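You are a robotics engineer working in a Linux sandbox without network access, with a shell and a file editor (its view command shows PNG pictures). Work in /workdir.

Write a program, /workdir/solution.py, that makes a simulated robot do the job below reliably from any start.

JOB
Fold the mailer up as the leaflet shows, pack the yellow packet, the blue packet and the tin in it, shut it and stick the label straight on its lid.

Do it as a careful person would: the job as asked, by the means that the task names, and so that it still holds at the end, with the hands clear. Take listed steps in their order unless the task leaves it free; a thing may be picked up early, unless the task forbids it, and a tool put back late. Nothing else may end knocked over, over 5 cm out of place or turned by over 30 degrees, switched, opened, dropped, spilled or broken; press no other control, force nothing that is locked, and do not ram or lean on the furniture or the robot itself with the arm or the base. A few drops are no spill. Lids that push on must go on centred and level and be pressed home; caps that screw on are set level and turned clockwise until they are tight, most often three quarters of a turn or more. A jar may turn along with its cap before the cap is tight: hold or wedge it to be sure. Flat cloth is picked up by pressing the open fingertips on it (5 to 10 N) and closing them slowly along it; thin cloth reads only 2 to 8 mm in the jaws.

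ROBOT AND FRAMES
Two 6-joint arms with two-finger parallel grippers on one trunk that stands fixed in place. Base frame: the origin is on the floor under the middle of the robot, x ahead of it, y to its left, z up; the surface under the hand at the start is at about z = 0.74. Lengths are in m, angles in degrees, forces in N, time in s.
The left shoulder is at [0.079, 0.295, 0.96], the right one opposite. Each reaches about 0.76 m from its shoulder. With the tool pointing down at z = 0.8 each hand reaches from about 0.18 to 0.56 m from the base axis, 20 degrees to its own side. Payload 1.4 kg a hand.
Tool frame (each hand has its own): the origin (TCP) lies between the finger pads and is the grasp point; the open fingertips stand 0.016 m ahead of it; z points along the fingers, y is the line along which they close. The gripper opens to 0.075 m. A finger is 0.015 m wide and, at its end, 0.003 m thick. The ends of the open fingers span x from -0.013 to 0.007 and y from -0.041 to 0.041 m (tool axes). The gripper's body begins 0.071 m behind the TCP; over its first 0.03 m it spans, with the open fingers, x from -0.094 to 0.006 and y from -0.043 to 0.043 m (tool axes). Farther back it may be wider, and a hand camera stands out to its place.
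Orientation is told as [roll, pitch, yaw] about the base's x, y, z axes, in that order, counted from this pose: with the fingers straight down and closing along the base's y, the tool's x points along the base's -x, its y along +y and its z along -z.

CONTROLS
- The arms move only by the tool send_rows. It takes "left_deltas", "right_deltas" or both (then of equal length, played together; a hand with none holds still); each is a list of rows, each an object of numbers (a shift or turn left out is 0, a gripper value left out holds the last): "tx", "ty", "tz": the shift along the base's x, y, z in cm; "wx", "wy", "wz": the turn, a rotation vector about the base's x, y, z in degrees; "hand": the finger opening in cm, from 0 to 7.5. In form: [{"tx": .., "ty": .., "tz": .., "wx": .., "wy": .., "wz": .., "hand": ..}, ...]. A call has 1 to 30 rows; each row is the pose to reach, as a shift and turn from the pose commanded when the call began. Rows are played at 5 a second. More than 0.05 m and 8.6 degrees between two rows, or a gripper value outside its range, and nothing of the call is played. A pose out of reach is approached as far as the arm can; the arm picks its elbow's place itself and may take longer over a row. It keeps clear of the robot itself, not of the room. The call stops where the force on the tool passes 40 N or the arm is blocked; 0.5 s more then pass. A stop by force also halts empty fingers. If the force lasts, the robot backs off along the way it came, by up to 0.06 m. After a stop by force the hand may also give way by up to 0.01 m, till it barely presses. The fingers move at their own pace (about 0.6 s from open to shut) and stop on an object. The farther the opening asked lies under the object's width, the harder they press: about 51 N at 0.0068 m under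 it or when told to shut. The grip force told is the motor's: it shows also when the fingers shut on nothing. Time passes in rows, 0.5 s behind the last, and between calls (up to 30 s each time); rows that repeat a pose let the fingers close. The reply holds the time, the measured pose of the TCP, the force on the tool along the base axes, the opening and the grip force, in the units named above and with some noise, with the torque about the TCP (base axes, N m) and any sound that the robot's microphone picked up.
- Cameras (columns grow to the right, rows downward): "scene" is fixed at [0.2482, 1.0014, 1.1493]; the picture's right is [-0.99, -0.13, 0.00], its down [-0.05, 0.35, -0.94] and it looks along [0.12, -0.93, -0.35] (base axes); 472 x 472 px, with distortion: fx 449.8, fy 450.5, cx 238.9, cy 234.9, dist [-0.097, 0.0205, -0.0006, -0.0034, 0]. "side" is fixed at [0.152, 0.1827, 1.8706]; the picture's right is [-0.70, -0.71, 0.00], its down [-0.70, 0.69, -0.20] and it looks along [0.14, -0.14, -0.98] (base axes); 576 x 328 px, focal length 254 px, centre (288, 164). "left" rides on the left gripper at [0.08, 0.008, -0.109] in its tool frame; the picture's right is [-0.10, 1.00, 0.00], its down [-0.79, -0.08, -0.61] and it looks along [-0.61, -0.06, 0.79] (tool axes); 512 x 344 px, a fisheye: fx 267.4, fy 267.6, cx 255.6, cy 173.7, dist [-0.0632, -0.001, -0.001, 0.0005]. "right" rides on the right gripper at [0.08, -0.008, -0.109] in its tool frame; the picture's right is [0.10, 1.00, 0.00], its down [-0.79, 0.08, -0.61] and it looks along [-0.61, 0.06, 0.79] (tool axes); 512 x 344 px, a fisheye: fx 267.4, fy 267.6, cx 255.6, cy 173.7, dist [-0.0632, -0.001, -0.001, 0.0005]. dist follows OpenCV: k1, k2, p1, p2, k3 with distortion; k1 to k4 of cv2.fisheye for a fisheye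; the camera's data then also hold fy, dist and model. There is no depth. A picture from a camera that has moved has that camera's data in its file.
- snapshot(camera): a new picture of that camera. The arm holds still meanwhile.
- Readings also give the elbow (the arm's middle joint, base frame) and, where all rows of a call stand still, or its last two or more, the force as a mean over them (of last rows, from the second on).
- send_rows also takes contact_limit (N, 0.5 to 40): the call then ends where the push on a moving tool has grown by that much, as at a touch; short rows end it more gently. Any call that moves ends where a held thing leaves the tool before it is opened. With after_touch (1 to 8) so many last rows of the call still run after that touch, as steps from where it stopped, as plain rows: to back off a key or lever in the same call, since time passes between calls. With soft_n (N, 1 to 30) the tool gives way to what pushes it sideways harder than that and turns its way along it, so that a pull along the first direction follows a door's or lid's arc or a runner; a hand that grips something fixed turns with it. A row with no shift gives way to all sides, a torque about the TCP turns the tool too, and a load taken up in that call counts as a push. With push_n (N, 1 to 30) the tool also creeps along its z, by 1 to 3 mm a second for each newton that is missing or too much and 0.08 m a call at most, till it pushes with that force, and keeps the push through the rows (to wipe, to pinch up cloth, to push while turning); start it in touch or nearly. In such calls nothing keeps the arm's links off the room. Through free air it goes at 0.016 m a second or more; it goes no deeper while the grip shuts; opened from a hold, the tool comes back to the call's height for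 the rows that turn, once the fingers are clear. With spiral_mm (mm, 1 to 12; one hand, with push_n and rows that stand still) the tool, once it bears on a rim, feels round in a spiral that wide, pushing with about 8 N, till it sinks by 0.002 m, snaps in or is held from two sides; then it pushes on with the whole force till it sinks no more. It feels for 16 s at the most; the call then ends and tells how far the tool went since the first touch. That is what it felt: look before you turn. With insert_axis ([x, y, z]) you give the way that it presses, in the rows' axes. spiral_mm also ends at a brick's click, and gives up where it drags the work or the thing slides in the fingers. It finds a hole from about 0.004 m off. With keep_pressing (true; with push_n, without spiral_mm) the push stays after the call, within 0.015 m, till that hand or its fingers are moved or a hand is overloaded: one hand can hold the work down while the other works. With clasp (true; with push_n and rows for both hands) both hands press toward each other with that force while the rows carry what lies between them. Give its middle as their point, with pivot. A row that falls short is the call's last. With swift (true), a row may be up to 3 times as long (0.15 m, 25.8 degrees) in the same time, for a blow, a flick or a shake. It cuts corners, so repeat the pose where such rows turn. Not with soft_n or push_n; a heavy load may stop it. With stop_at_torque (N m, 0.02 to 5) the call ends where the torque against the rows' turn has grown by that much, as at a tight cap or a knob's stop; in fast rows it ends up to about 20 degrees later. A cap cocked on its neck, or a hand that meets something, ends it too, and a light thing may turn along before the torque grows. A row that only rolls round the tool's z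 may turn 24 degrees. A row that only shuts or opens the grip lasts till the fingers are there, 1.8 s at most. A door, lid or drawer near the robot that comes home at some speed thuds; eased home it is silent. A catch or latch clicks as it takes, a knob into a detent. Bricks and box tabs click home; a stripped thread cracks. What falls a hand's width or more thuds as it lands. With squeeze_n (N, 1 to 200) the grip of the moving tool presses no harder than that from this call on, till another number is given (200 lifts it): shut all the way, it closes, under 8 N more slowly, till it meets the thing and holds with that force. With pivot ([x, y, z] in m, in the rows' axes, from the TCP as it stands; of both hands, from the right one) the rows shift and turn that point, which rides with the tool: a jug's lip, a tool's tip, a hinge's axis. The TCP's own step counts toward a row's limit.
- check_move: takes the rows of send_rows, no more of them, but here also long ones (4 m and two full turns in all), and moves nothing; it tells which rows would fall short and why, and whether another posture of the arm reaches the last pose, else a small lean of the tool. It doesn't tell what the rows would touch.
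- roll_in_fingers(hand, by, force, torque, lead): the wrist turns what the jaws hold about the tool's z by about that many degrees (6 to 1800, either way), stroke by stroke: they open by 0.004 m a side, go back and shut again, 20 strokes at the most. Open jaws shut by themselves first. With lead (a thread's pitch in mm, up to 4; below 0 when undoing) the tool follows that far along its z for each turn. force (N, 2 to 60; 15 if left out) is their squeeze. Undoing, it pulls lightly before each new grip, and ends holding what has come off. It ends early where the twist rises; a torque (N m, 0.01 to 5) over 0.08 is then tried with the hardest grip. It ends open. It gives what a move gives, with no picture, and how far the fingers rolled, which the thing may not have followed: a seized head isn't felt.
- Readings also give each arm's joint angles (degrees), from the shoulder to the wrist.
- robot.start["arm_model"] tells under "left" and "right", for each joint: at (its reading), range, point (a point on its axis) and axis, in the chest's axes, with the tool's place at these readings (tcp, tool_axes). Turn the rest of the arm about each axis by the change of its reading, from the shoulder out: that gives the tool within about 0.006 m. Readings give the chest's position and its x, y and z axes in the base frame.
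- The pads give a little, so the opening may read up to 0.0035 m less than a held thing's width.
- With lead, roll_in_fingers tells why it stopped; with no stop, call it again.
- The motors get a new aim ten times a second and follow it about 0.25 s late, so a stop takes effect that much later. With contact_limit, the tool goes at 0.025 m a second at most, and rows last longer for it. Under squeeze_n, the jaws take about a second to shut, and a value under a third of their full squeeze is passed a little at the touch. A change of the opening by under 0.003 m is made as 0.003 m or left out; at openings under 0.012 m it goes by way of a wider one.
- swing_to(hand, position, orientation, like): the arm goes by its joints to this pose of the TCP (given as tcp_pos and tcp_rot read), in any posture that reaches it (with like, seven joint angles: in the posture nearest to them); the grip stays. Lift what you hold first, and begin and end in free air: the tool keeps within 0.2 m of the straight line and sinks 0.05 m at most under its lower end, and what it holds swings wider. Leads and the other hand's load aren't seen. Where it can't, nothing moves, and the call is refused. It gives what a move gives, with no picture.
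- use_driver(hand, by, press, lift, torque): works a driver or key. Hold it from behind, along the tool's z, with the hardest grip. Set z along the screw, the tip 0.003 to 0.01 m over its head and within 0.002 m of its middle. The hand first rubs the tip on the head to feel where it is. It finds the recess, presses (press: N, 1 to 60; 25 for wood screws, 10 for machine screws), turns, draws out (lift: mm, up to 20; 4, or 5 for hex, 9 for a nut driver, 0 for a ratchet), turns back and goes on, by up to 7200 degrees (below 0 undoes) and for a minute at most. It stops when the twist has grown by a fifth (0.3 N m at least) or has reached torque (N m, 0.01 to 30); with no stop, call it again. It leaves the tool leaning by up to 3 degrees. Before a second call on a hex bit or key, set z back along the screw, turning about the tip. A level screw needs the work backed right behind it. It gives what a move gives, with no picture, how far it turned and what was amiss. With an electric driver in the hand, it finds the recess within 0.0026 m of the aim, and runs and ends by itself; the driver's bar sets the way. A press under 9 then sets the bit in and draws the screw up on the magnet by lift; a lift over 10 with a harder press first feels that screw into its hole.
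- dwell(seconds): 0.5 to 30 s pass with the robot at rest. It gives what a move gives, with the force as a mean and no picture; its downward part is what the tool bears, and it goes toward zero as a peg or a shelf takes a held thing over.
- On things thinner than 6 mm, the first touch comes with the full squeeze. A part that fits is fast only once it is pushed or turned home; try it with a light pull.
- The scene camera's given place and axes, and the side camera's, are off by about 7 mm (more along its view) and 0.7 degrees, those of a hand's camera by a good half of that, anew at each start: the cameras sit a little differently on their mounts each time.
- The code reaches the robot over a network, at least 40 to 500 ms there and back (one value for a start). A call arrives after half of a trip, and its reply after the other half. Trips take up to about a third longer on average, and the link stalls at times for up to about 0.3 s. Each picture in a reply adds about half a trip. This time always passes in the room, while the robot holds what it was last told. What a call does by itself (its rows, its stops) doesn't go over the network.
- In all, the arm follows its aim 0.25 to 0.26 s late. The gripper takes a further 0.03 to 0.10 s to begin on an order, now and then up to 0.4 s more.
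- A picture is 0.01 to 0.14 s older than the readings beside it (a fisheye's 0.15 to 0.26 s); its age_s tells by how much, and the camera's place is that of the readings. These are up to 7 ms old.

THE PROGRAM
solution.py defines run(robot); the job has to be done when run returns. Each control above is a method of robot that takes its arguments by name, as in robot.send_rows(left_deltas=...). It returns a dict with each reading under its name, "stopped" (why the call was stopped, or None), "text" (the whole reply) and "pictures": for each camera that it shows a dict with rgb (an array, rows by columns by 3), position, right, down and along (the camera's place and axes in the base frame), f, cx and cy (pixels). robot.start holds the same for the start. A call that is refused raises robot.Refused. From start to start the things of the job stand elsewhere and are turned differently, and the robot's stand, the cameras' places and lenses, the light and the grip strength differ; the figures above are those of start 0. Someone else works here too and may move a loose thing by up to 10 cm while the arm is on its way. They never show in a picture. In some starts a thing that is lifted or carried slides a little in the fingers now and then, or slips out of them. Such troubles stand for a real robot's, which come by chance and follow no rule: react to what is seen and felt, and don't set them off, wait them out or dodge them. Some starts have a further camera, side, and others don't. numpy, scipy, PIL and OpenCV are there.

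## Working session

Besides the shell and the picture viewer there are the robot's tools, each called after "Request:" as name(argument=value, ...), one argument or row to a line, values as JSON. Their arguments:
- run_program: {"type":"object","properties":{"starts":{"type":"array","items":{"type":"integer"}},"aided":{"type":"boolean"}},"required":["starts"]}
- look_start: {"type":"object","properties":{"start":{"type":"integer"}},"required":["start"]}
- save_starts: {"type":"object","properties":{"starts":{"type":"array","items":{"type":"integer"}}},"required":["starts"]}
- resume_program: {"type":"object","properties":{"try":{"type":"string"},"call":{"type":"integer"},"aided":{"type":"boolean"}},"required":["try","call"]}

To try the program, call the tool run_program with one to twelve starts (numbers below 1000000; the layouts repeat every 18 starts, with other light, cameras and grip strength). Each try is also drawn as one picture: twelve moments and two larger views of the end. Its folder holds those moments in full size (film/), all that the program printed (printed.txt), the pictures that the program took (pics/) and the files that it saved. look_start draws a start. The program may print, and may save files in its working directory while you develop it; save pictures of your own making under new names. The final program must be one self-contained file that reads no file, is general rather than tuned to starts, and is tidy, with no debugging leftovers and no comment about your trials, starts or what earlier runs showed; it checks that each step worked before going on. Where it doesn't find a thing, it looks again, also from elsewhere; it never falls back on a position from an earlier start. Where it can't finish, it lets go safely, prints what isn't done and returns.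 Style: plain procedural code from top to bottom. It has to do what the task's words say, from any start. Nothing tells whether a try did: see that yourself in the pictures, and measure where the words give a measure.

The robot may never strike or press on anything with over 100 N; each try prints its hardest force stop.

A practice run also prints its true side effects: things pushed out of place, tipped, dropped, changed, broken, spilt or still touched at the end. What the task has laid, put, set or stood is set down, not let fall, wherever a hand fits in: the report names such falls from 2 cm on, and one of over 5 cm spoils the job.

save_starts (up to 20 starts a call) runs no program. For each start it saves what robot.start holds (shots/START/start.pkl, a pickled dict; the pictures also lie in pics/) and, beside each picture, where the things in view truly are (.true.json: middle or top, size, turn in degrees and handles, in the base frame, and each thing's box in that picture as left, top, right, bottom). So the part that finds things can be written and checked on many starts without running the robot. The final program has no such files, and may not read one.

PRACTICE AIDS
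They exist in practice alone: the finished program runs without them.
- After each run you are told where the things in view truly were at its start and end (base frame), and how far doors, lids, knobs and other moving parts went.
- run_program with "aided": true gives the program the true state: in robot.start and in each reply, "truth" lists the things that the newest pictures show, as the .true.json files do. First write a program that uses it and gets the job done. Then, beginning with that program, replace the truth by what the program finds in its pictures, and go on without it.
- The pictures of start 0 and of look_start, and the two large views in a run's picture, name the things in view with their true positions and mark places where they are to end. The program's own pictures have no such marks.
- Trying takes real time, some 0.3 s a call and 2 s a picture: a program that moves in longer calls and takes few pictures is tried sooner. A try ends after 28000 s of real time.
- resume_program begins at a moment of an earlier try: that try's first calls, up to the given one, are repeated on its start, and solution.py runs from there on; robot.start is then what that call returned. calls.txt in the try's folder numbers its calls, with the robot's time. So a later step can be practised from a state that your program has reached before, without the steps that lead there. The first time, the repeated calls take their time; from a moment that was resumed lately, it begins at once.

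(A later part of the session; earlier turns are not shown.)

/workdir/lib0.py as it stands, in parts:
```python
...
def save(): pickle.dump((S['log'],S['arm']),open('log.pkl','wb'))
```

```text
truly, at the start (base frame, m): mailer middle [0.535, 0.04, 0.741], turned 66.0 degrees; packet middle [0.366, 0.504, 0.748], turned 88.0 degrees; mailer inside top [0.531, 0.042, 0.743], turned 66.0 degrees; packet middle [0.496, 0.531, 0.748], turned 57.0 degrees; tin middle [0.667, 0.393, 0.748], turned 80.0 degrees; label middle [0.532, -0.321, 0.815], turned -107.0 degrees; mailer left lid wing middle [0.328, 0.016, 0.741], turned to 0.0 degrees (shut 90.0, open 0.0); mailer tuck flap middle [0.293, 0.149, 0.741], turned to -0.0 degrees (shut 90.0, open 0.0); mailer right lid wing middle [0.415, 0.211, 0.741], turned to 0.0 degrees (shut 90.0, open 0.0); mailer left back ear middle [0.408, -0.025, 0.741], turned to 0.0 degrees (shut 90.0, open 0.0); mailer lid middle [0.371, 0.114, 0.741], turned to -0.0 degrees (shut 90.0, open 0.0); mailer back wall middle [0.452, 0.077, 0.741], turned to -0.0 degrees (shut 90.0, open 0.0); mailer right back ear middle [0.499, 0.178, 0.741], turned to 0.0 degrees (shut 90.0, open 0.0); mailer left outer wall middle [0.483, -0.076, 0.741], turned to -0.0 degrees (shut 90.0, open 0.0); mailer left wall top middle [0.466, -0.113, 0.741], turned to 0.0 degrees (shut 90.0, open 0.0); mailer left inner wall middle [0.45, -0.148, 0.741], turned to 0.0 degrees (shut 90.0, open 0.0)
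truly, at the end (base frame, m): mailer middle [0.441, -0.07, 0.741], turned -82.0 degrees; packet middle [0.438, -0.066, 0.751], turned -81.0 degrees; mailer inside top [0.445, -0.069, 0.743], turned -82.0 degrees; packet middle [0.437, -0.068, 0.767], turned -80.0 degrees; tin middle [0.434, -0.067, 0.783], turned -81.0 degrees; label middle [0.442, -0.086, 0.814], turned -83.0 degrees; mailer right wall top middle [0.453, -0.157, 0.815], turned to 89.0 degrees (shut 90.0, open 0.0); mailer right front ear middle [0.423, -0.161, 0.777], turned to 89.5 degrees (shut 90.0, open 0.0); label feeder middle [0.568, -0.332, 0.777], turned -107.0 degrees; mailer right outer wall middle [0.453, -0.16, 0.778], turned to 89.6 degrees (shut 90.0, open 0.0); mailer right inner wall middle [0.452, -0.153, 0.779], turned to 90.4 degrees (shut 90.0, open 0.0); mailer right lid wing middle [0.454, -0.146, 0.785], turned to 95.4 degrees (shut 90.0, open 0.0); mailer right back ear middle [0.482, -0.153, 0.776], turned to 89.5 degrees (shut 90.0, open 0.0); mailer front wall middle [0.387, -0.077, 0.778], turned to 89.3 degrees (shut 90.0, open 0.0); mailer tuck flap middle [0.39, -0.077, 0.777], turned to 88.2 degrees (shut 90.0, open 0.0); mailer lid middle [0.441, -0.07, 0.812], turned to 91.5 degrees (shut 90.0, open 0.0)
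truly, parts that move: mailer left lid wing turns from 90 (shut) to 0 (open) degrees: 0 at the start, -0.6 to 157.1 on the way, 90.5 at the end; mailer tuck flap turns from 90 (shut) to 0 (open) degrees: -0 at the start, -0 to 137.4 on the way, 88.2 at the end; mailer right lid wing turns from 90 (shut) to 0 (open) degrees: 0 at the start, 0 to 166.9 on the way, 95.4 at the end; mailer left back ear turns from 90 (shut) to 0 (open) degrees: 0 at the start, -6.9 to 162.1 on the way, 89.5 at the end; mailer lid turns from 90 (shut) to 0 (open) degrees: -0 at the start, -48.8 to 91.5 on the way, 91.5 at the end; mailer back wall turns from 90 (shut) to 0 (open) degrees: -0 at the start, -0.1 to 139.6 on the way, 91 at the end; mailer right back ear turns from 90 (shut) to 0 (open) degrees: 0 at the start, -6.9 to 163.3 on the way, 89.5 at the end; mailer left outer wall turns from 90 (shut) to 0 (open) degrees: -0 at the start, -0.1 to 90.4 on the way, 89.6 at the end
The mailer is folded, packed, shut and labelled.

start 324: the program ran to its end; ended at 1021 s after 604 calls; force stops 0; side effects: none; picture: runs/099_start324/film.png
truly, at the start (base frame, m): mailer middle [0.37, -0.064, 0.741], turned -26.0 degrees; packet middle [0.37, 0.46, 0.748], turned -127.0 degrees; mailer inside top [0.372, -0.061, 0.743], turned -26.0 degrees; packet middle [0.317, 0.224, 0.748], turned 11.0 degrees; tin middle [0.525, 0.387, 0.748], turned 108.0 degrees; label middle [0.346, -0.384, 0.815], turned -119.0 degrees; mailer left outer wall middle [0.256, -0.008, 0.741], turned to -0.0 degrees (shut 90.0, open 0.0); mailer left front ear middle [0.231, -0.095, 0.741], turned to -0.0 degrees (shut 90.0, open 0.0); mailer left wall top middle [0.22, 0.009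, 0.741], turned to -0.0 degrees (shut 90.0, open 0.0); mailer front wall middle [0.331, -0.145, 0.741], turned to 0.0 degrees (shut 90.0, open 0.0); mailer left back ear middle [0.31, 0.065, 0.741], turned to 0.0 degrees (shut 90.0, open 0.0); mailer left inner wall middle [0.185, 0.027, 0.741], turned to -0.0 degrees (shut 90.0, open 0.0); mailer back wall middle [0.41, 0.017, 0.741], turned to -0.0 degrees (shut 90.0, open 0.0); mailer left lid wing middle [0.354, 0.143, 0.741], turned to 0.0 degrees (shut 90.0, open 0.0); mailer right front ear middle [0.431, -0.194, 0.741], turned to -0.0 degrees (shut 90.0, open 0.0); mailer right outer wall middle [0.485, -0.121, 0.741], turned to -0.0 degrees (shut 90.0, open 0.0)
truly, at the end (base frame, m): mailer middle [0.466, -0.051, 0.741], turned -79.0 degrees; packet middle [0.464, -0.046, 0.751], turned 101.0 degrees; mailer inside top [0.47, -0.05, 0.743], turned -79.0 degrees; packet middle [0.464, -0.047, 0.767], turned -80.0 degrees; tin middle [0.461, -0.048, 0.783], turned -78.0 degrees; label middle [0.468, -0.066, 0.814], turned -79.0 degrees; label feeder middle [0.379, -0.402, 0.777], turned -119.0 degrees; mailer right wall top middle [0.482, -0.137, 0.815], turned to 89.2 degrees (shut 90.0, open 0.0); mailer right front ear middle [0.452, -0.143, 0.777], turned to 89.5 degrees (shut 90.0, open 0.0); mailer right outer wall middle [0.483, -0.14, 0.778], turned to 89.6 degrees (shut 90.0, open 0.0); mailer right inner wall middle [0.481, -0.133, 0.779], turned to 90.2 degrees (shut 90.0, open 0.0); mailer right lid wing middle [0.482, -0.126, 0.785], turned to 95.9 degrees (shut 90.0, open 0.0); mailer right back ear middle [0.511, -0.132, 0.776], turned to 89.5 degrees (shut 90.0, open 0.0); mailer front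 wall middle [0.412, -0.061, 0.778], turned to 89.3 degrees (shut 90.0, open 0.0); mailer tuck flap middle [0.415, -0.06, 0.777], turned to 88.2 degrees (shut 90.0, open 0.0); mailer lid middle [0.466, -0.051, 0.812], turned to 91.5 degrees (shut 90.0, open 0.0)
truly, parts that move: mailer left outer wall turns from 90 (shut) to 0 (open) degrees: -0 at the start, -0.2 to 90.4 on the way, 89.6 at the end; mailer left front ear turns from 90 (shut) to 0 (open) degrees: -0 at the start, -11.7 to 166.2 on the way, 89.5 at the end; mailer left wall top turns from 90 (shut) to 0 (open) degrees: -0 at the start, -0 to 99.3 on the way, 88.1 at the end; mailer front wall turns from 90 (shut) to 0 (open) degrees: 0 at the start, 0 to 140.9 on the way, 89.3 at the end; mailer left back ear turns from 90 (shut) to 0 (open) degrees: 0 at the start, -9.6 to 166.1 on the way, 89.5 at the end; mailer left inner wall turns from 90 (shut) to 0 (open) degrees: -0 at the start, -0 to 111 on the way, 91.3 at the end; mailer back wall turns from 90 (shut) to 0 (open) degrees: -0 at the start, -0 to 140.9 on the way, 91 at the end; mailer left lid wing turns from 90 (shut) to 0 (open) degrees: 0 at the start, -0.6 to 162.1 on the way, 92.6 at the end
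The mailer is folded, packed, shut and labelled.

start 325: the program ran to its end; ended at 1043 s after 625 calls; force stops 0; side effects: none; picture: runs/099_start325/film.png
truly, at the start (base frame, m): mailer middle [0.428, -0.019, 0.741], turned 129.0 degrees; packet middle [0.575, 0.229, 0.748], turned 47.0 degrees; mailer inside top [0.425, -0.021, 0.743], turned 129.0 degrees; packet middle [0.498, 0.407, 0.748], turned -64.0 degrees; tin middle [0.38, 0.412, 0.748], turned 82.0 degrees; label middle [0.472, -0.419, 0.815], turned -124.0 degrees; mailer right inner wall middle [0.297, 0.141, 0.741], turned to 0.0 degrees (shut 90.0, open 0.0); mailer right wall top middle [0.321, 0.111, 0.741], turned to 0.0 degrees (shut 90.0, open 0.0); mailer right outer wall middle [0.347, 0.08, 0.741], turned to -0.0 degrees (shut 90.0, open 0.0); mailer right front ear middle [0.426, 0.124, 0.741], turned to -0.0 degrees (shut 90.0, open 0.0); mailer right back ear middle [0.288, 0.011, 0.741], turned to 0.0 degrees (shut 90.0, open 0.0); label feeder middle [0.503, -0.44, 0.777], turned -124.0 degrees; mailer right lid wing middle [0.222, -0.05, 0.741], turned to 0.0 degrees (shut 90.0, open 0.0); mailer left lid wing middle [0.357, -0.214, 0.741], turned to 0.0 degrees (shut 90.0, open 0.0); mailer front wall middle [0.497, 0.039, 0.741], turned to 0.0 degrees (shut 90.0, open 0.0); mailer back wall middle [0.358, -0.076, 0.741], turned to -0.0 degrees (shut 90.0, open 0.0)
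truly, at the end (base frame, m): mailer middle [0.438, -0.052, 0.741], turned -81.0 degrees; packet middle [0.435, -0.053, 0.751], turned -78.0 degrees; mailer inside top [0.442, -0.052, 0.743], turned -81.0 degrees; packet middle [0.434, -0.051, 0.767], turned -79.0 degrees; tin middle [0.431, -0.052, 0.783], turned -78.0 degrees; label middle [0.44, -0.068, 0.814], turned -80.0 degrees; label feeder middle [0.503, -0.44, 0.777], turned -124.0 degrees; mailer right wall top middle [0.453, -0.139, 0.815], turned to 89.0 degrees (shut 90.0, open 0.0); mailer right front ear middle [0.423, -0.144, 0.777], turned to 89.5 degrees (shut 90.0, open 0.0); mailer right outer wall middle [0.453, -0.142, 0.778], turned to 89.6 degrees (shut 90.0, open 0.0); mailer right inner wall middle [0.452, -0.135, 0.779], turned to 90.4 degrees (shut 90.0, open 0.0); mailer right lid wing middle [0.453, -0.128, 0.785], turned to 94.8 degrees (shut 90.0, open 0.0); mailer right back ear middle [0.482, -0.134, 0.776], turned to 89.5 degrees (shut 90.0, open 0.0); mailer front wall middle [0.385, -0.061, 0.778], turned to 89.3 degrees (shut 90.0, open 0.0); mailer tuck flap middle [0.388, -0.061, 0.777], turned to 88.2 degrees (shut 90.0, open 0.0); mailer lid middle [0.439, -0.052, 0.812], turned to 91.5 degrees (shut 90.0, open 0.0)
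truly, parts that move: mailer right inner wall turns from 90 (shut) to 0 (open) degrees: 0 at the start, 0 to 111.5 on the way, 90.4 at the end; mailer right wall top turns from 90 (shut) to 0 (open) degrees: 0 at the start, 0 to 91.5 on the way, 89 at the end; mailer right outer wall turns from 90 (shut) to 0 (open) degrees: -0 at the start, -0.2 to 90.4 on the way, 89.6 at the end; mailer right front ear turns from 90 (shut) to 0 (open) degrees: -0 at the start, -9.6 to 166.3 on the way, 89.5 at the end; mailer right back ear turns from 90 (shut) to 0 (open) degrees: 0 at the start, -8.6 to 165.6 on the way, 89.5 at the end; mailer right lid wing turns from 90 (shut) to 0 (open) degrees: 0 at the start, 0 to 166.8 on the way, 94.8 at the end; mailer left lid wing turns from 90 (shut) to 0 (open) degrees: 0 at the start, -0.7 to 166.2 on the way, 94.9 at the end; mailer front wall turns from 90 (shut) to 0 (open) degrees: 0 at the start, 0 to 141.1 on the way, 89.3 at the end
The mailer is folded, packed, shut and labelled.

start 326: the program ran to its end; ended at 1276 s after 645 calls; force stops 0; side effects: none; picture: runs/099_start326/film.png
truly, at the start (base frame, m): mailer middle [0.485, -0.043, 0.741], turned 144.0 degrees; packet middle [0.451, 0.376, 0.748], turned -130.0 degrees; mailer inside top [0.483, -0.046, 0.743], turned 144.0 degrees; packet middle [0.408, 0.208, 0.748], turned 30.0 degrees; tin middle [0.603, 0.389, 0.748], turned 175.0 degrees; label middle [0.405, -0.336, 0.815], turned -126.0 degrees; mailer right lid wing middle [0.294, -0.127, 0.741], turned to 0.0 degrees (shut 90.0, open 0.0); mailer right back ear middle [0.342, -0.051, 0.741], turned to 0.0 degrees (shut 90.0, open 0.0); mailer lid middle [0.381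, -0.189, 0.741], turned to -0.0 degrees (shut 90.0, open 0.0); mailer back wall middle [0.432, -0.117, 0.741], turned to -0.0 degrees (shut 90.0, open 0.0); mailer tuck flap middle [0.331, -0.258, 0.741], turned to -0.0 degrees (shut 90.0, open 0.0); mailer right outer wall middle [0.381, 0.031, 0.741], turned to -0.0 degrees (shut 90.0, open 0.0); mailer right wall top middle [0.349, 0.054, 0.741], turned to 0.0 degrees (shut 90.0, open 0.0); mailer right inner wall middle [0.317, 0.077, 0.741], turned to 0.0 degrees (shut 90.0, open 0.0); mailer left lid wing middle [0.468, -0.251, 0.741], turned to 0.0 degrees (shut 90.0, open 0.0); mailer left back ear middle [0.524, -0.18, 0.741], turned to 0.0 degrees (shut 90.0, open 0.0)
truly, at the end (base frame, m): mailer middle [0.444, -0.062, 0.741], turned -82.0 degrees; packet middle [0.44, -0.059, 0.751], turned 101.0 degrees; packet middle [0.443, -0.057, 0.767], turned -79.0 degrees; tin middle [0.441, -0.057, 0.783], turned 100.0 degrees; label middle [0.447, -0.077, 0.814], turned -82.0 degrees; label feeder middle [0.436, -0.358, 0.777], turned -126.0 degrees; mailer right wall top middle [0.456, -0.149, 0.815], turned to 89.0 degrees (shut 90.0, open 0.0); mailer right front ear middle [0.426, -0.153, 0.777], turned to 89.5 degrees (shut 90.0, open 0.0); mailer right outer wall middle [0.457, -0.152, 0.778], turned to 89.6 degrees (shut 90.0, open 0.0); mailer right inner wall middle [0.456, -0.145, 0.779], turned to 90.4 degrees (shut 90.0, open 0.0); mailer right lid wing middle [0.456, -0.136, 0.786], turned to 99.2 degrees (shut 90.0, open 0.0); mailer front wall middle [0.39, -0.07, 0.778], turned to 89.3 degrees (shut 90.0, open 0.0); mailer tuck flap middle [0.393, -0.07, 0.777], turned to 88.2 degrees (shut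 90.0, open 0.0); mailer lid middle [0.444, -0.062, 0.812], turned to 91.5 degrees (shut 90.0, open 0.0)
truly, parts that move: mailer right lid wing turns from 90 (shut) to 0 (open) degrees: 0 at the start, 0 to 172 on the way, 99.2 at the end; mailer right back ear turns from 90 (shut) to 0 (open) degrees: 0 at the start, -8.3 to 161.8 on the way, 89.5 at the end; mailer lid turns from 90 (shut) to 0 (open) degrees: -0 at the start, -51.1 to 91.5 on the way, 91.5 at the end; mailer back wall turns from 90 (shut) to 0 (open) degrees: -0 at the start, -0 to 140.3 on the way, 91 at the end; mailer tuck flap turns from 90 (shut) to 0 (open) degrees: -0 at the start, -0 to 137.9 on the way, 88.2 at the end; mailer right outer wall turns from 90 (shut) to 0 (open) degrees: -0 at the start, -0.1 to 90.4 on the way, 89.6 at the end; mailer right wall top turns from 90 (shut) to 0 (open) degrees: 0 at the start, 0 to 92 on the way, 89 at the end; mailer right inner wall turns from 90 (shut) to 0 (open) degrees: 0 at the start, 0 to 108.3 on the way, 90.4 at the end
The mailer is folded, packed, shut and labelled.

start 327: the program ran to its end; ended at 1060 s after 640 calls; force stops 0; side effects: none; picture: runs/099_start327/film.png
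truly, at the start (base frame, m): mailer middle [0.441, -0.024, 0.741], turned -92.0 degrees; packet middle [0.436, 0.342, 0.748], turned -122.0 degrees; mailer inside top [0.445, -0.024, 0.743], turned -92.0 degrees; packet middle [0.651, 0.35, 0.748], turned 132.0 degrees; tin middle [0.702, 0.217, 0.748], turned -32.0 degrees; label middle [0.467, -0.389, 0.815], turned -78.0 degrees; mailer right front ear middle [0.347, -0.132, 0.741], turned to -0.0 degrees (shut 90.0, open 0.0); mailer front wall middle [0.351, -0.021, 0.741], turned to -0.0 degrees (shut 90.0, open 0.0); mailer left inner wall middle [0.448, 0.182, 0.741], turned to 0.0 degrees (shut 90.0, open 0.0); mailer right outer wall middle [0.436, -0.152, 0.741], turned to -0.0 degrees (shut 90.0, open 0.0); mailer left front ear middle [0.356, 0.091, 0.741], turned to -0.0 degrees (shut 90.0, open 0.0); mailer left wall top middle [0.447, 0.143, 0.741], turned to 0.0 degrees (shut 90.0, open 0.0); mailer right wall top middle [0.434, -0.191, 0.741], turned to 0.0 degrees (shut 90.0, open 0.0); mailer left outer wall middle [0.446, 0.103, 0.741], turned to -0.0 degrees (shut 90.0, open 0.0); mailer right inner wall middle [0.433, -0.231, 0.741], turned to 0.0 degrees (shut 90.0, open 0.0); mailer right back ear middle [0.526, -0.139, 0.741], turned to 0.0 degrees (shut 90.0, open 0.0)
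truly, at the end (base frame, m): mailer middle [0.464, -0.079, 0.741], turned -77.0 degrees; packet middle [0.464, -0.08, 0.751], turned 105.0 degrees; mailer inside top [0.468, -0.078, 0.743], turned -77.0 degrees; packet middle [0.464, -0.08, 0.767], turned 106.0 degrees; tin middle [0.465, -0.081, 0.783], turned -74.0 degrees; label middle [0.466, -0.097, 0.814], turned -79.0 degrees; label feeder middle [0.504, -0.381, 0.777], turned -78.0 degrees; mailer right front ear middle [0.454, -0.171, 0.777], turned to 89.5 degrees (shut 90.0, open 0.0); mailer right wall top middle [0.483, -0.164, 0.815], turned to 89.5 degrees (shut 90.0, open 0.0); mailer right outer wall middle [0.484, -0.168, 0.778], turned to 89.6 degrees (shut 90.0, open 0.0); mailer right inner wall middle [0.483, -0.161, 0.779], turned to 90.0 degrees (shut 90.0, open 0.0); mailer right lid wing middle [0.483, -0.153, 0.785], turned to 95.3 degrees (shut 90.0, open 0.0); mailer right back ear middle [0.512, -0.158, 0.776], turned to 89.5 degrees (shut 90.0, open 0.0); mailer front wall middle [0.411, -0.091, 0.778], turned to 89.3 degrees (shut 90.0, open 0.0); mailer tuck flap middle [0.414, -0.09, 0.777], turned to 88.2 degrees (shut 90.0, open 0.0); mailer lid middle [0.465, -0.079, 0.812], turned to 91.5 degrees (shut 90.0, open 0.0)
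truly, parts that move: mailer right front ear turns from 90 (shut) to 0 (open) degrees: -0 at the start, -14 to 165.6 on the way, 89.5 at the end; mailer front wall turns from 90 (shut) to 0 (open) degrees: -0 at the start, -0 to 142.2 on the way, 89.3 at the end; mailer left inner wall turns from 90 (shut) to 0 (open) degrees: 0 at the start, 0 to 112.1 on the way, 91.7 at the end; mailer right outer wall turns from 90 (shut) to 0 (open) degrees: -0 at the start, -0.1 to 90.5 on the way, 89.6 at the end; mailer left front ear turns from 90 (shut) to 0 (open) degrees: -0 at the start, -14 to 163.9 on the way, 89.5 at the end; mailer left wall top turns from 90 (shut) to 0 (open) degrees: 0 at the start, 0 to 99 on the way, 87.7 at the end; mailer right wall top turns from 90 (shut) to 0 (open) degrees: 0 at the start, 0 to 91.1 on the way, 89.5 at the end; mailer left outer wall turns from 90 (shut) to 0 (open) degrees: -0 at the start, -0.5 to 90.4 on the way, 89.6 at the end
The mailer is folded, packed, shut and labelled.

start 328: the program ran to its end; ended at 1133 s after 632 calls; force stops 0; side effects: none; picture: runs/099_start328/film.png
truly, at the start (base frame, m): mailer middle [0.357, -0.086, 0.741], turned -80.0 degrees; packet middle [0.362, 0.326, 0.748], turned -72.0 degrees; mailer inside top [0.361, -0.085, 0.743], turned -80.0 degrees; packet middle [0.589, 0.208, 0.748], turned -60.0 degrees; tin middle [0.663, 0.328, 0.748], turned -164.0 degrees; label middle [0.453, -0.413, 0.815], turned -76.0 degrees; mailer front wall middle [0.268, -0.101, 0.741], turned to -0.0 degrees (shut 90.0, open 0.0); mailer right front ear middle [0.289, -0.211, 0.741], turned to -0.0 degrees (shut 90.0, open 0.0); mailer right outer wall middle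 [0.379, -0.211, 0.741], turned to -0.0 degrees (shut 90.0, open 0.0); mailer right wall top middle [0.386, -0.25, 0.741], turned to 0.0 degrees (shut 90.0, open 0.0); mailer back wall middle [0.447, -0.07, 0.741], turned to -0.0 degrees (shut 90.0, open 0.0); mailer left front ear middle [0.25, 0.009, 0.741], turned to -0.0 degrees (shut 90.0, open 0.0); mailer right back ear middle [0.464, -0.18, 0.741], turned to 0.0 degrees (shut 90.0, open 0.0); mailer left outer wall middle [0.335, 0.04, 0.741], turned to -0.0 degrees (shut 90.0, open 0.0); mailer right inner wall middle [0.393, -0.289, 0.741], turned to 0.0 degrees (shut 90.0, open 0.0); mailer left back ear middle [0.426, 0.04, 0.741], turned to 0.0 degrees (shut 90.0, open 0.0)
truly, at the end (base frame, m): mailer middle [0.464, -0.05, 0.741], turned -74.0 degrees; packet middle [0.459, -0.055, 0.751], turned -72.0 degrees; mailer inside top [0.468, -0.049, 0.743], turned -74.0 degrees; packet middle [0.458, -0.054, 0.767], turned -73.0 degrees; tin middle [0.458, -0.056, 0.783], turned 107.0 degrees; label middle [0.468, -0.064, 0.814], turned -74.0 degrees; label feeder middle [0.49, -0.403, 0.777], turned -76.0 degrees; mailer right front ear middle [0.458, -0.143, 0.777], turned to 89.5 degrees (shut 90.0, open 0.0); mailer right wall top middle [0.487, -0.135, 0.814], turned to 90.8 degrees (shut 90.0, open 0.0); mailer right outer wall middle [0.488, -0.138, 0.778], turned to 89.6 degrees (shut 90.0, open 0.0); mailer right inner wall middle [0.486, -0.131, 0.778], turned to 88.7 degrees (shut 90.0, open 0.0); mailer right lid wing middle [0.486, -0.123, 0.785], turned to 97.6 degrees (shut 90.0, open 0.0); mailer front wall middle [0.411, -0.065, 0.778], turned to 89.3 degrees (shut 90.0, open 0.0);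 mailer tuck flap middle [0.414, -0.064, 0.777], turned to 88.2 degrees (shut 90.0, open 0.0); mailer lid middle [0.464, -0.05, 0.812], turned to 91.5 degrees (shut 90.0, open 0.0); mailer left wall top middle [0.44, 0.034, 0.815], turned to 88.4 degrees (shut 90.0, open 0.0)
truly, parts that move: mailer front wall turns from 90 (shut) to 0 (open) degrees: -0 at the start, -0 to 139.8 on the way, 89.3 at the end; mailer right front ear turns from 90 (shut) to 0 (open) degrees: -0 at the start, -9.5 to 166.2 on the way, 89.5 at the end; mailer right outer wall turns from 90 (shut) to 0 (open) degrees: -0 at the start, -0.2 to 90.4 on the way, 89.6 at the end; mailer right wall top turns from 90 (shut) to 0 (open) degrees: 0 at the start, 0 to 92.1 on the way, 90.8 at the end; mailer back wall turns from 90 (shut) to 0 (open) degrees: -0 at the start, -0 to 140.3 on the way, 91 at the end; mailer left front ear turns from 90 (shut) to 0 (open) degrees: -0 at the start, -9.5 to 166 on the way, 89.5 at the end; mailer right back ear turns from 90 (shut) to 0 (open) degrees: 0 at the start, -8.3 to 165.5 on the way, 89.5 at the end; mailer left outer wall turns from 90 (shut) to 0 (open) degrees: -0 at the start, -0.2 to 90.4 on the way, 89.6 at the end
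The mailer is folded, packed, shut and labelled.

start 329: the program ran to its end; ended at 1137 s after 606 calls; force stops 0; side effects: none; picture: runs/099_start329/film.png
truly, at the start (base frame, m): mailer middle [0.397, -0.003, 0.741], turned 6.0 degrees; packet middle [0.564, 0.312, 0.748], turned 127.0 degrees; mailer inside top [0.397, 0.001, 0.743], turned 6.0 degrees; packet middle [0.331, 0.41, 0.748], turned 55.0 degrees; tin middle [0.487, 0.504, 0.748], turned 121.0 degrees; label middle [0.266, -0.317, 0.815], turned -97.0 degrees; label feeder middle [0.304, -0.322, 0.777], turned -97.0 degrees; mailer tuck flap middle [0.369, 0.261, 0.741], turned to -0.0 degrees (shut 90.0, open 0.0); mailer lid middle [0.378, 0.176, 0.741], turned to -0.0 degrees (shut 90.0, open 0.0); mailer left lid wing middle [0.272, 0.164, 0.741], turned to 0.0 degrees (shut 90.0, open 0.0); mailer back wall middle [0.388, 0.088, 0.741], turned to -0.0 degrees (shut 90.0, open 0.0); mailer left back ear middle [0.277, 0.074, 0.741], turned to 0.0 degrees (shut 90.0, open 0.0); mailer right lid wing middle [0.484, 0.187, 0.741], turned to 0.0 degrees (shut 90.0, open 0.0); mailer right back ear middle [0.499, 0.098, 0.741], turned to 0.0 degrees (shut 90.0, open 0.0); mailer left front ear middle [0.296, -0.103, 0.741], turned to -0.0 degrees (shut 90.0, open 0.0); mailer left outer wall middle [0.27, -0.016, 0.741], turned to -0.0 degrees (shut 90.0, open 0.0)
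truly, at the end (base frame, m): mailer middle [0.442, -0.058, 0.741], turned -82.0 degrees; packet middle [0.439, -0.054, 0.751], turned 99.0 degrees; mailer inside top [0.446, -0.057, 0.743], turned -82.0 degrees; packet middle [0.439, -0.052, 0.767], turned -81.0 degrees; tin middle [0.439, -0.053, 0.783], turned -81.0 degrees; label middle [0.446, -0.073, 0.814], turned -83.0 degrees; label feeder middle [0.304, -0.322, 0.777], turned -97.0 degrees; mailer right wall top middle [0.454, -0.145, 0.815], turned to 89.4 degrees (shut 90.0, open 0.0); mailer right front ear middle [0.424, -0.149, 0.777], turned to 89.5 degrees (shut 90.0, open 0.0); mailer right outer wall middle [0.455, -0.148, 0.778], turned to 89.6 degrees (shut 90.0, open 0.0); mailer right inner wall middle [0.454, -0.141, 0.779], turned to 90.1 degrees (shut 90.0, open 0.0); mailer right lid wing middle [0.455, -0.133, 0.785], turned to 96.2 degrees (shut 90.0, open 0.0); mailer right back ear middle [0.483, -0.14, 0.776], turned to 89.5 degrees (shut 90.0, open 0.0); mailer front wall middle [0.388, -0.066, 0.778], turned to 89.3 degrees (shut 90.0, open 0.0); mailer tuck flap middle [0.391, -0.065, 0.777], turned to 88.2 degrees (shut 90.0, open 0.0); mailer lid middle [0.442, -0.058, 0.812], turned to 91.5 degrees (shut 90.0, open 0.0)
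truly, parts that move: mailer tuck flap turns from 90 (shut) to 0 (open) degrees: -0 at the start, -0 to 136.9 on the way, 88.2 at the end; mailer lid turns from 90 (shut) to 0 (open) degrees: -0 at the start, -50.8 to 91.5 on the way, 91.5 at the end; mailer left lid wing turns from 90 (shut) to 0 (open) degrees: 0 at the start, -0.8 to 165.9 on the way, 95.3 at the end; mailer back wall turns from 90 (shut) to 0 (open) degrees: -0 at the start, -0.1 to 140.9 on the way, 91 at the end; mailer left back ear turns from 90 (shut) to 0 (open) degrees: 0 at the start, -9.7 to 163.7 on the way, 89.5 at the end; mailer right lid wing turns from 90 (shut) to 0 (open) degrees: 0 at the start, 0 to 167.7 on the way, 96.2 at the end; mailer right back ear turns from 90 (shut) to 0 (open) degrees: 0 at the start, -9.7 to 161.4 on the way, 89.5 at the end; mailer left front ear turns from 90 (shut) to 0 (open) degrees: -0 at the start, -11.5 to 165.9 on the way, 89.5 at the end
The mailer is folded, packed, shut and labelled.

start 330: the program ran to its end; ended at 1133 s after 659 calls; force stops 0; side effects: none; picture: runs/099_start330/film.png
truly, at the start (base frame, m): mailer middle [0.408, -0.07, 0.741], turned -80.0 degrees; packet middle [0.383, 0.315, 0.748], turned 112.0 degrees; mailer inside top [0.412, -0.07, 0.743], turned -80.0 degrees; packet middle [0.492, 0.282, 0.748], turned -97.0 degrees; tin middle [0.547, 0.143, 0.748], turned -142.0 degrees; label middle [0.513, -0.341, 0.815], turned -91.0 degrees; mailer right inner wall middle [0.443, -0.274, 0.741], turned to 0.0 degrees (shut 90.0, open 0.0); mailer right front ear middle [0.339, -0.195, 0.741], turned to -0.0 degrees (shut 90.0, open 0.0); mailer right wall top middle [0.437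, -0.235, 0.741], turned to 0.0 degrees (shut 90.0, open 0.0); label feeder middle [0.551, -0.342, 0.777], turned -91.0 degrees; mailer right outer wall middle [0.43, -0.196, 0.741], turned to -0.0 degrees (shut 90.0, open 0.0); mailer front wall middle [0.319, -0.086, 0.741], turned to -0.0 degrees (shut 90.0, open 0.0); mailer right back ear middle [0.515, -0.165, 0.741], turned to 0.0 degrees (shut 90.0, open 0.0)
truly, at the end (base frame, m): mailer middle [0.441, -0.067, 0.741], turned -85.0 degrees; packet middle [0.44, -0.067, 0.751], turned 96.0 degrees; mailer inside top [0.445, -0.067, 0.743], turned -85.0 degrees; packet middle [0.437, -0.066, 0.767], turned 97.0 degrees; tin middle [0.437, -0.068, 0.783], turned 97.0 degrees; label middle [0.444, -0.084, 0.814], turned -85.0 degrees; label feeder middle [0.551, -0.342, 0.777], turned -91.0 degrees; mailer right wall top middle [0.449, -0.155, 0.815], turned to 89.3 degrees (shut 90.0, open 0.0); mailer right front ear middle [0.419, -0.157, 0.777], turned to 89.5 degrees (shut 90.0, open 0.0); mailer right outer wall middle [0.449, -0.158, 0.778], turned to 89.6 degrees (shut 90.0, open 0.0); mailer right inner wall middle [0.448, -0.151, 0.779], turned to 90.1 degrees (shut 90.0, open 0.0); mailer right lid wing middle [0.45, -0.143, 0.785], turned to 97.2 degrees (shut 90.0, open 0.0); mailer right back ear middle [0.478, -0.152, 0.776], turned to 89.5 degrees (shut 90.0, open 0.0); mailer front wall middle [0.386, -0.072, 0.778], turned to 89.3 degrees (shut 90.0, open 0.0); mailer tuck flap middle [0.389, -0.072, 0.777], turned to 88.2 degrees (shut 90.0, open 0.0); mailer lid middle [0.441, -0.067, 0.812], turned to 91.5 degrees (shut 90.0, open 0.0)
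truly, parts that move: mailer right inner wall turns from 90 (shut) to 0 (open) degrees: 0 at the start, 0 to 110.2 on the way, 90.1 at the end; mailer right front ear turns from 90 (shut) to 0 (open) degrees: -0 at the start, -9.2 to 165.8 on the way, 89.5 at the end; mailer right wall top turns from 90 (shut) to 0 (open) degrees: 0 at the start, 0 to 94.7 on the way, 89.3 at the end; mailer right outer wall turns from 90 (shut) to 0 (open) degrees: -0 at the start, -0.1 to 90.4 on the way, 89.6 at the end; mailer front wall turns from 90 (shut) to 0 (open) degrees: -0 at the start, -0 to 140.9 on the way, 89.3 at the end; mailer right back ear turns from 90 (shut) to 0 (open) degrees: 0 at the start, -8.6 to 164.7 on the way, 89.5 at the end; mailer left inner wall turns from 90 (shut) to 0 (open) degrees: 0 at the start, 0 to 104.3 on the way, 90.2 at the end; mailer left wall top turns from 90 (shut) to 0 (open) degrees: 0 at the start, 0 to 99.3 on the way, 89.2 at the end
The mailer is folded, packed, shut and labelled.

start 331: the program ran to its end; ended at 1087 s after 633 calls; force stops 0; side effects: none; picture: runs/099_start331/film.png
truly, at the start (base frame, m): mailer middle [0.32, 0.102, 0.741], turned -121.0 degrees; packet middle [0.284, 0.443, 0.748], turned 44.0 degrees; mailer inside top [0.324, 0.1, 0.743], turned -121.0 degrees; packet middle [0.414, 0.453, 0.748], turned -63.0 degrees; tin middle [0.598, 0.262, 0.748], turned -149.0 degrees; label middle [0.261, -0.335, 0.815], turned -97.0 degrees; mailer right outer wall middle [0.255, -0.007, 0.741], turned to -0.0 degrees (shut 90.0, open 0.0); mailer right wall top middle [0.234, -0.042, 0.741], turned to 0.0 degrees (shut 90.0, open 0.0); mailer right back ear middle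 [0.339, -0.039, 0.741], turned to 0.0 degrees (shut 90.0, open 0.0); mailer right inner wall middle [0.214, -0.075, 0.741], turned to 0.0 degrees (shut 90.0, open 0.0); mailer left front ear middle [0.301, 0.243, 0.741], turned to -0.0 degrees (shut 90.0, open 0.0); mailer right front ear middle [0.187, 0.052, 0.741], turned to -0.0 degrees (shut 90.0, open 0.0); mailer left inner wall middle [0.426, 0.279, 0.741], turned to 0.0 degrees (shut 90.0, open 0.0); mailer left wall top middle [0.406, 0.246, 0.741], turned to 0.0 degrees (shut 90.0, open 0.0); mailer left outer wall middle [0.386, 0.211, 0.741], turned to -0.0 degrees (shut 90.0, open 0.0); mailer back wall middle [0.398, 0.055, 0.741], turned to -0.0 degrees (shut 90.0, open 0.0)
truly, at the end (base frame, m): mailer middle [0.45, -0.047, 0.741], turned -81.0 degrees; packet middle [0.44, -0.05, 0.751], turned -78.0 degrees; packet middle [0.439, -0.047, 0.767], turned 102.0 degrees; tin middle [0.44, -0.049, 0.783], turned 103.0 degrees; label middle [0.457, -0.06, 0.814], turned -82.0 degrees; label feeder middle [0.298, -0.34, 0.777], turned -97.0 degrees; mailer right wall top middle [0.464, -0.133, 0.815], turned to 90.3 degrees (shut 90.0, open 0.0); mailer right front ear middle [0.434, -0.138, 0.777], turned to 89.5 degrees (shut 90.0, open 0.0); mailer right outer wall middle [0.465, -0.137, 0.778], turned to 89.6 degrees (shut 90.0, open 0.0); mailer right inner wall middle [0.463, -0.13, 0.779], turned to 89.2 degrees (shut 90.0, open 0.0); mailer right back ear middle [0.493, -0.129, 0.776], turned to 89.5 degrees (shut 90.0, open 0.0); mailer front wall middle [0.396, -0.055, 0.778], turned to 89.3 degrees (shut 90.0, open 0.0); mailer tuck flap middle [0.399, -0.055, 0.777], turned to 88.2 degrees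 (shut 90.0, open 0.0); mailer lid middle [0.45, -0.047, 0.812], turned to 91.5 degrees (shut 90.0, open 0.0); mailer left wall top middle [0.436, 0.04, 0.815], turned to 88.4 degrees (shut 90.0, open 0.0)
truly, parts that move: mailer right outer wall turns from 90 (shut) to 0 (open) degrees: -0 at the start, -0.2 to 90.4 on the way, 89.6 at the end; mailer right wall top turns from 90 (shut) to 0 (open) degrees: 0 at the start, 0 to 92 on the way, 90.3 at the end; mailer right back ear turns from 90 (shut) to 0 (open) degrees: 0 at the start, -8.6 to 165.4 on the way, 89.5 at the end; mailer right inner wall turns from 90 (shut) to 0 (open) degrees: 0 at the start, 0 to 112.7 on the way, 89.2 at the end; mailer left front ear turns from 90 (shut) to 0 (open) degrees: -0 at the start, -8.6 to 166.3 on the way, 89.5 at the end; mailer right front ear turns from 90 (shut) to 0 (open) degrees: -0 at the start, -8.6 to 164.2 on the way, 89.5 at the end; mailer left inner wall turns from 90 (shut) to 0 (open) degrees: 0 at the start, 0 to 102.1 on the way, 91 at the end; mailer left wall top turns from 90 (shut) to 0 (open) degrees: 0 at the start, 0 to 99.1 on the way, 88.4 at the end
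The mailer is folded, packed, shut and labelled.
```

```bash
cd /workdir && cp solution.py tmp/solution_099.py && ls runs/099_start320 runs/099_start320/pics | tail -12 && python3 - <<'EOF'
import glob
from PIL import Image
ims=[]
for s in range(320,332):
    f=sorted(glob.glob(f'runs/099_start{s}/pics/*_right.png'),key=lambda p:int(p.split('/')[-1].split('_')[0]))
    ims.append(Image.open(f[-2]).convert('RGB'))
W,H=ims[0].size
sheet=Image.new('RGB',(W*4,H*3))
for i,im in enumerate(ims): sheet.paste(im,((i%4)*W,(i//4)*H))
sheet.save('tmp/ends_099.png')
EOF
```

```text
634_right.json
634_right.png
635_scene.json
635_scene.png
657_right.json
657_right.png
659_left.json
659_left.png
660_right.json
660_right.png
661_scene.json
661_scene.png
```

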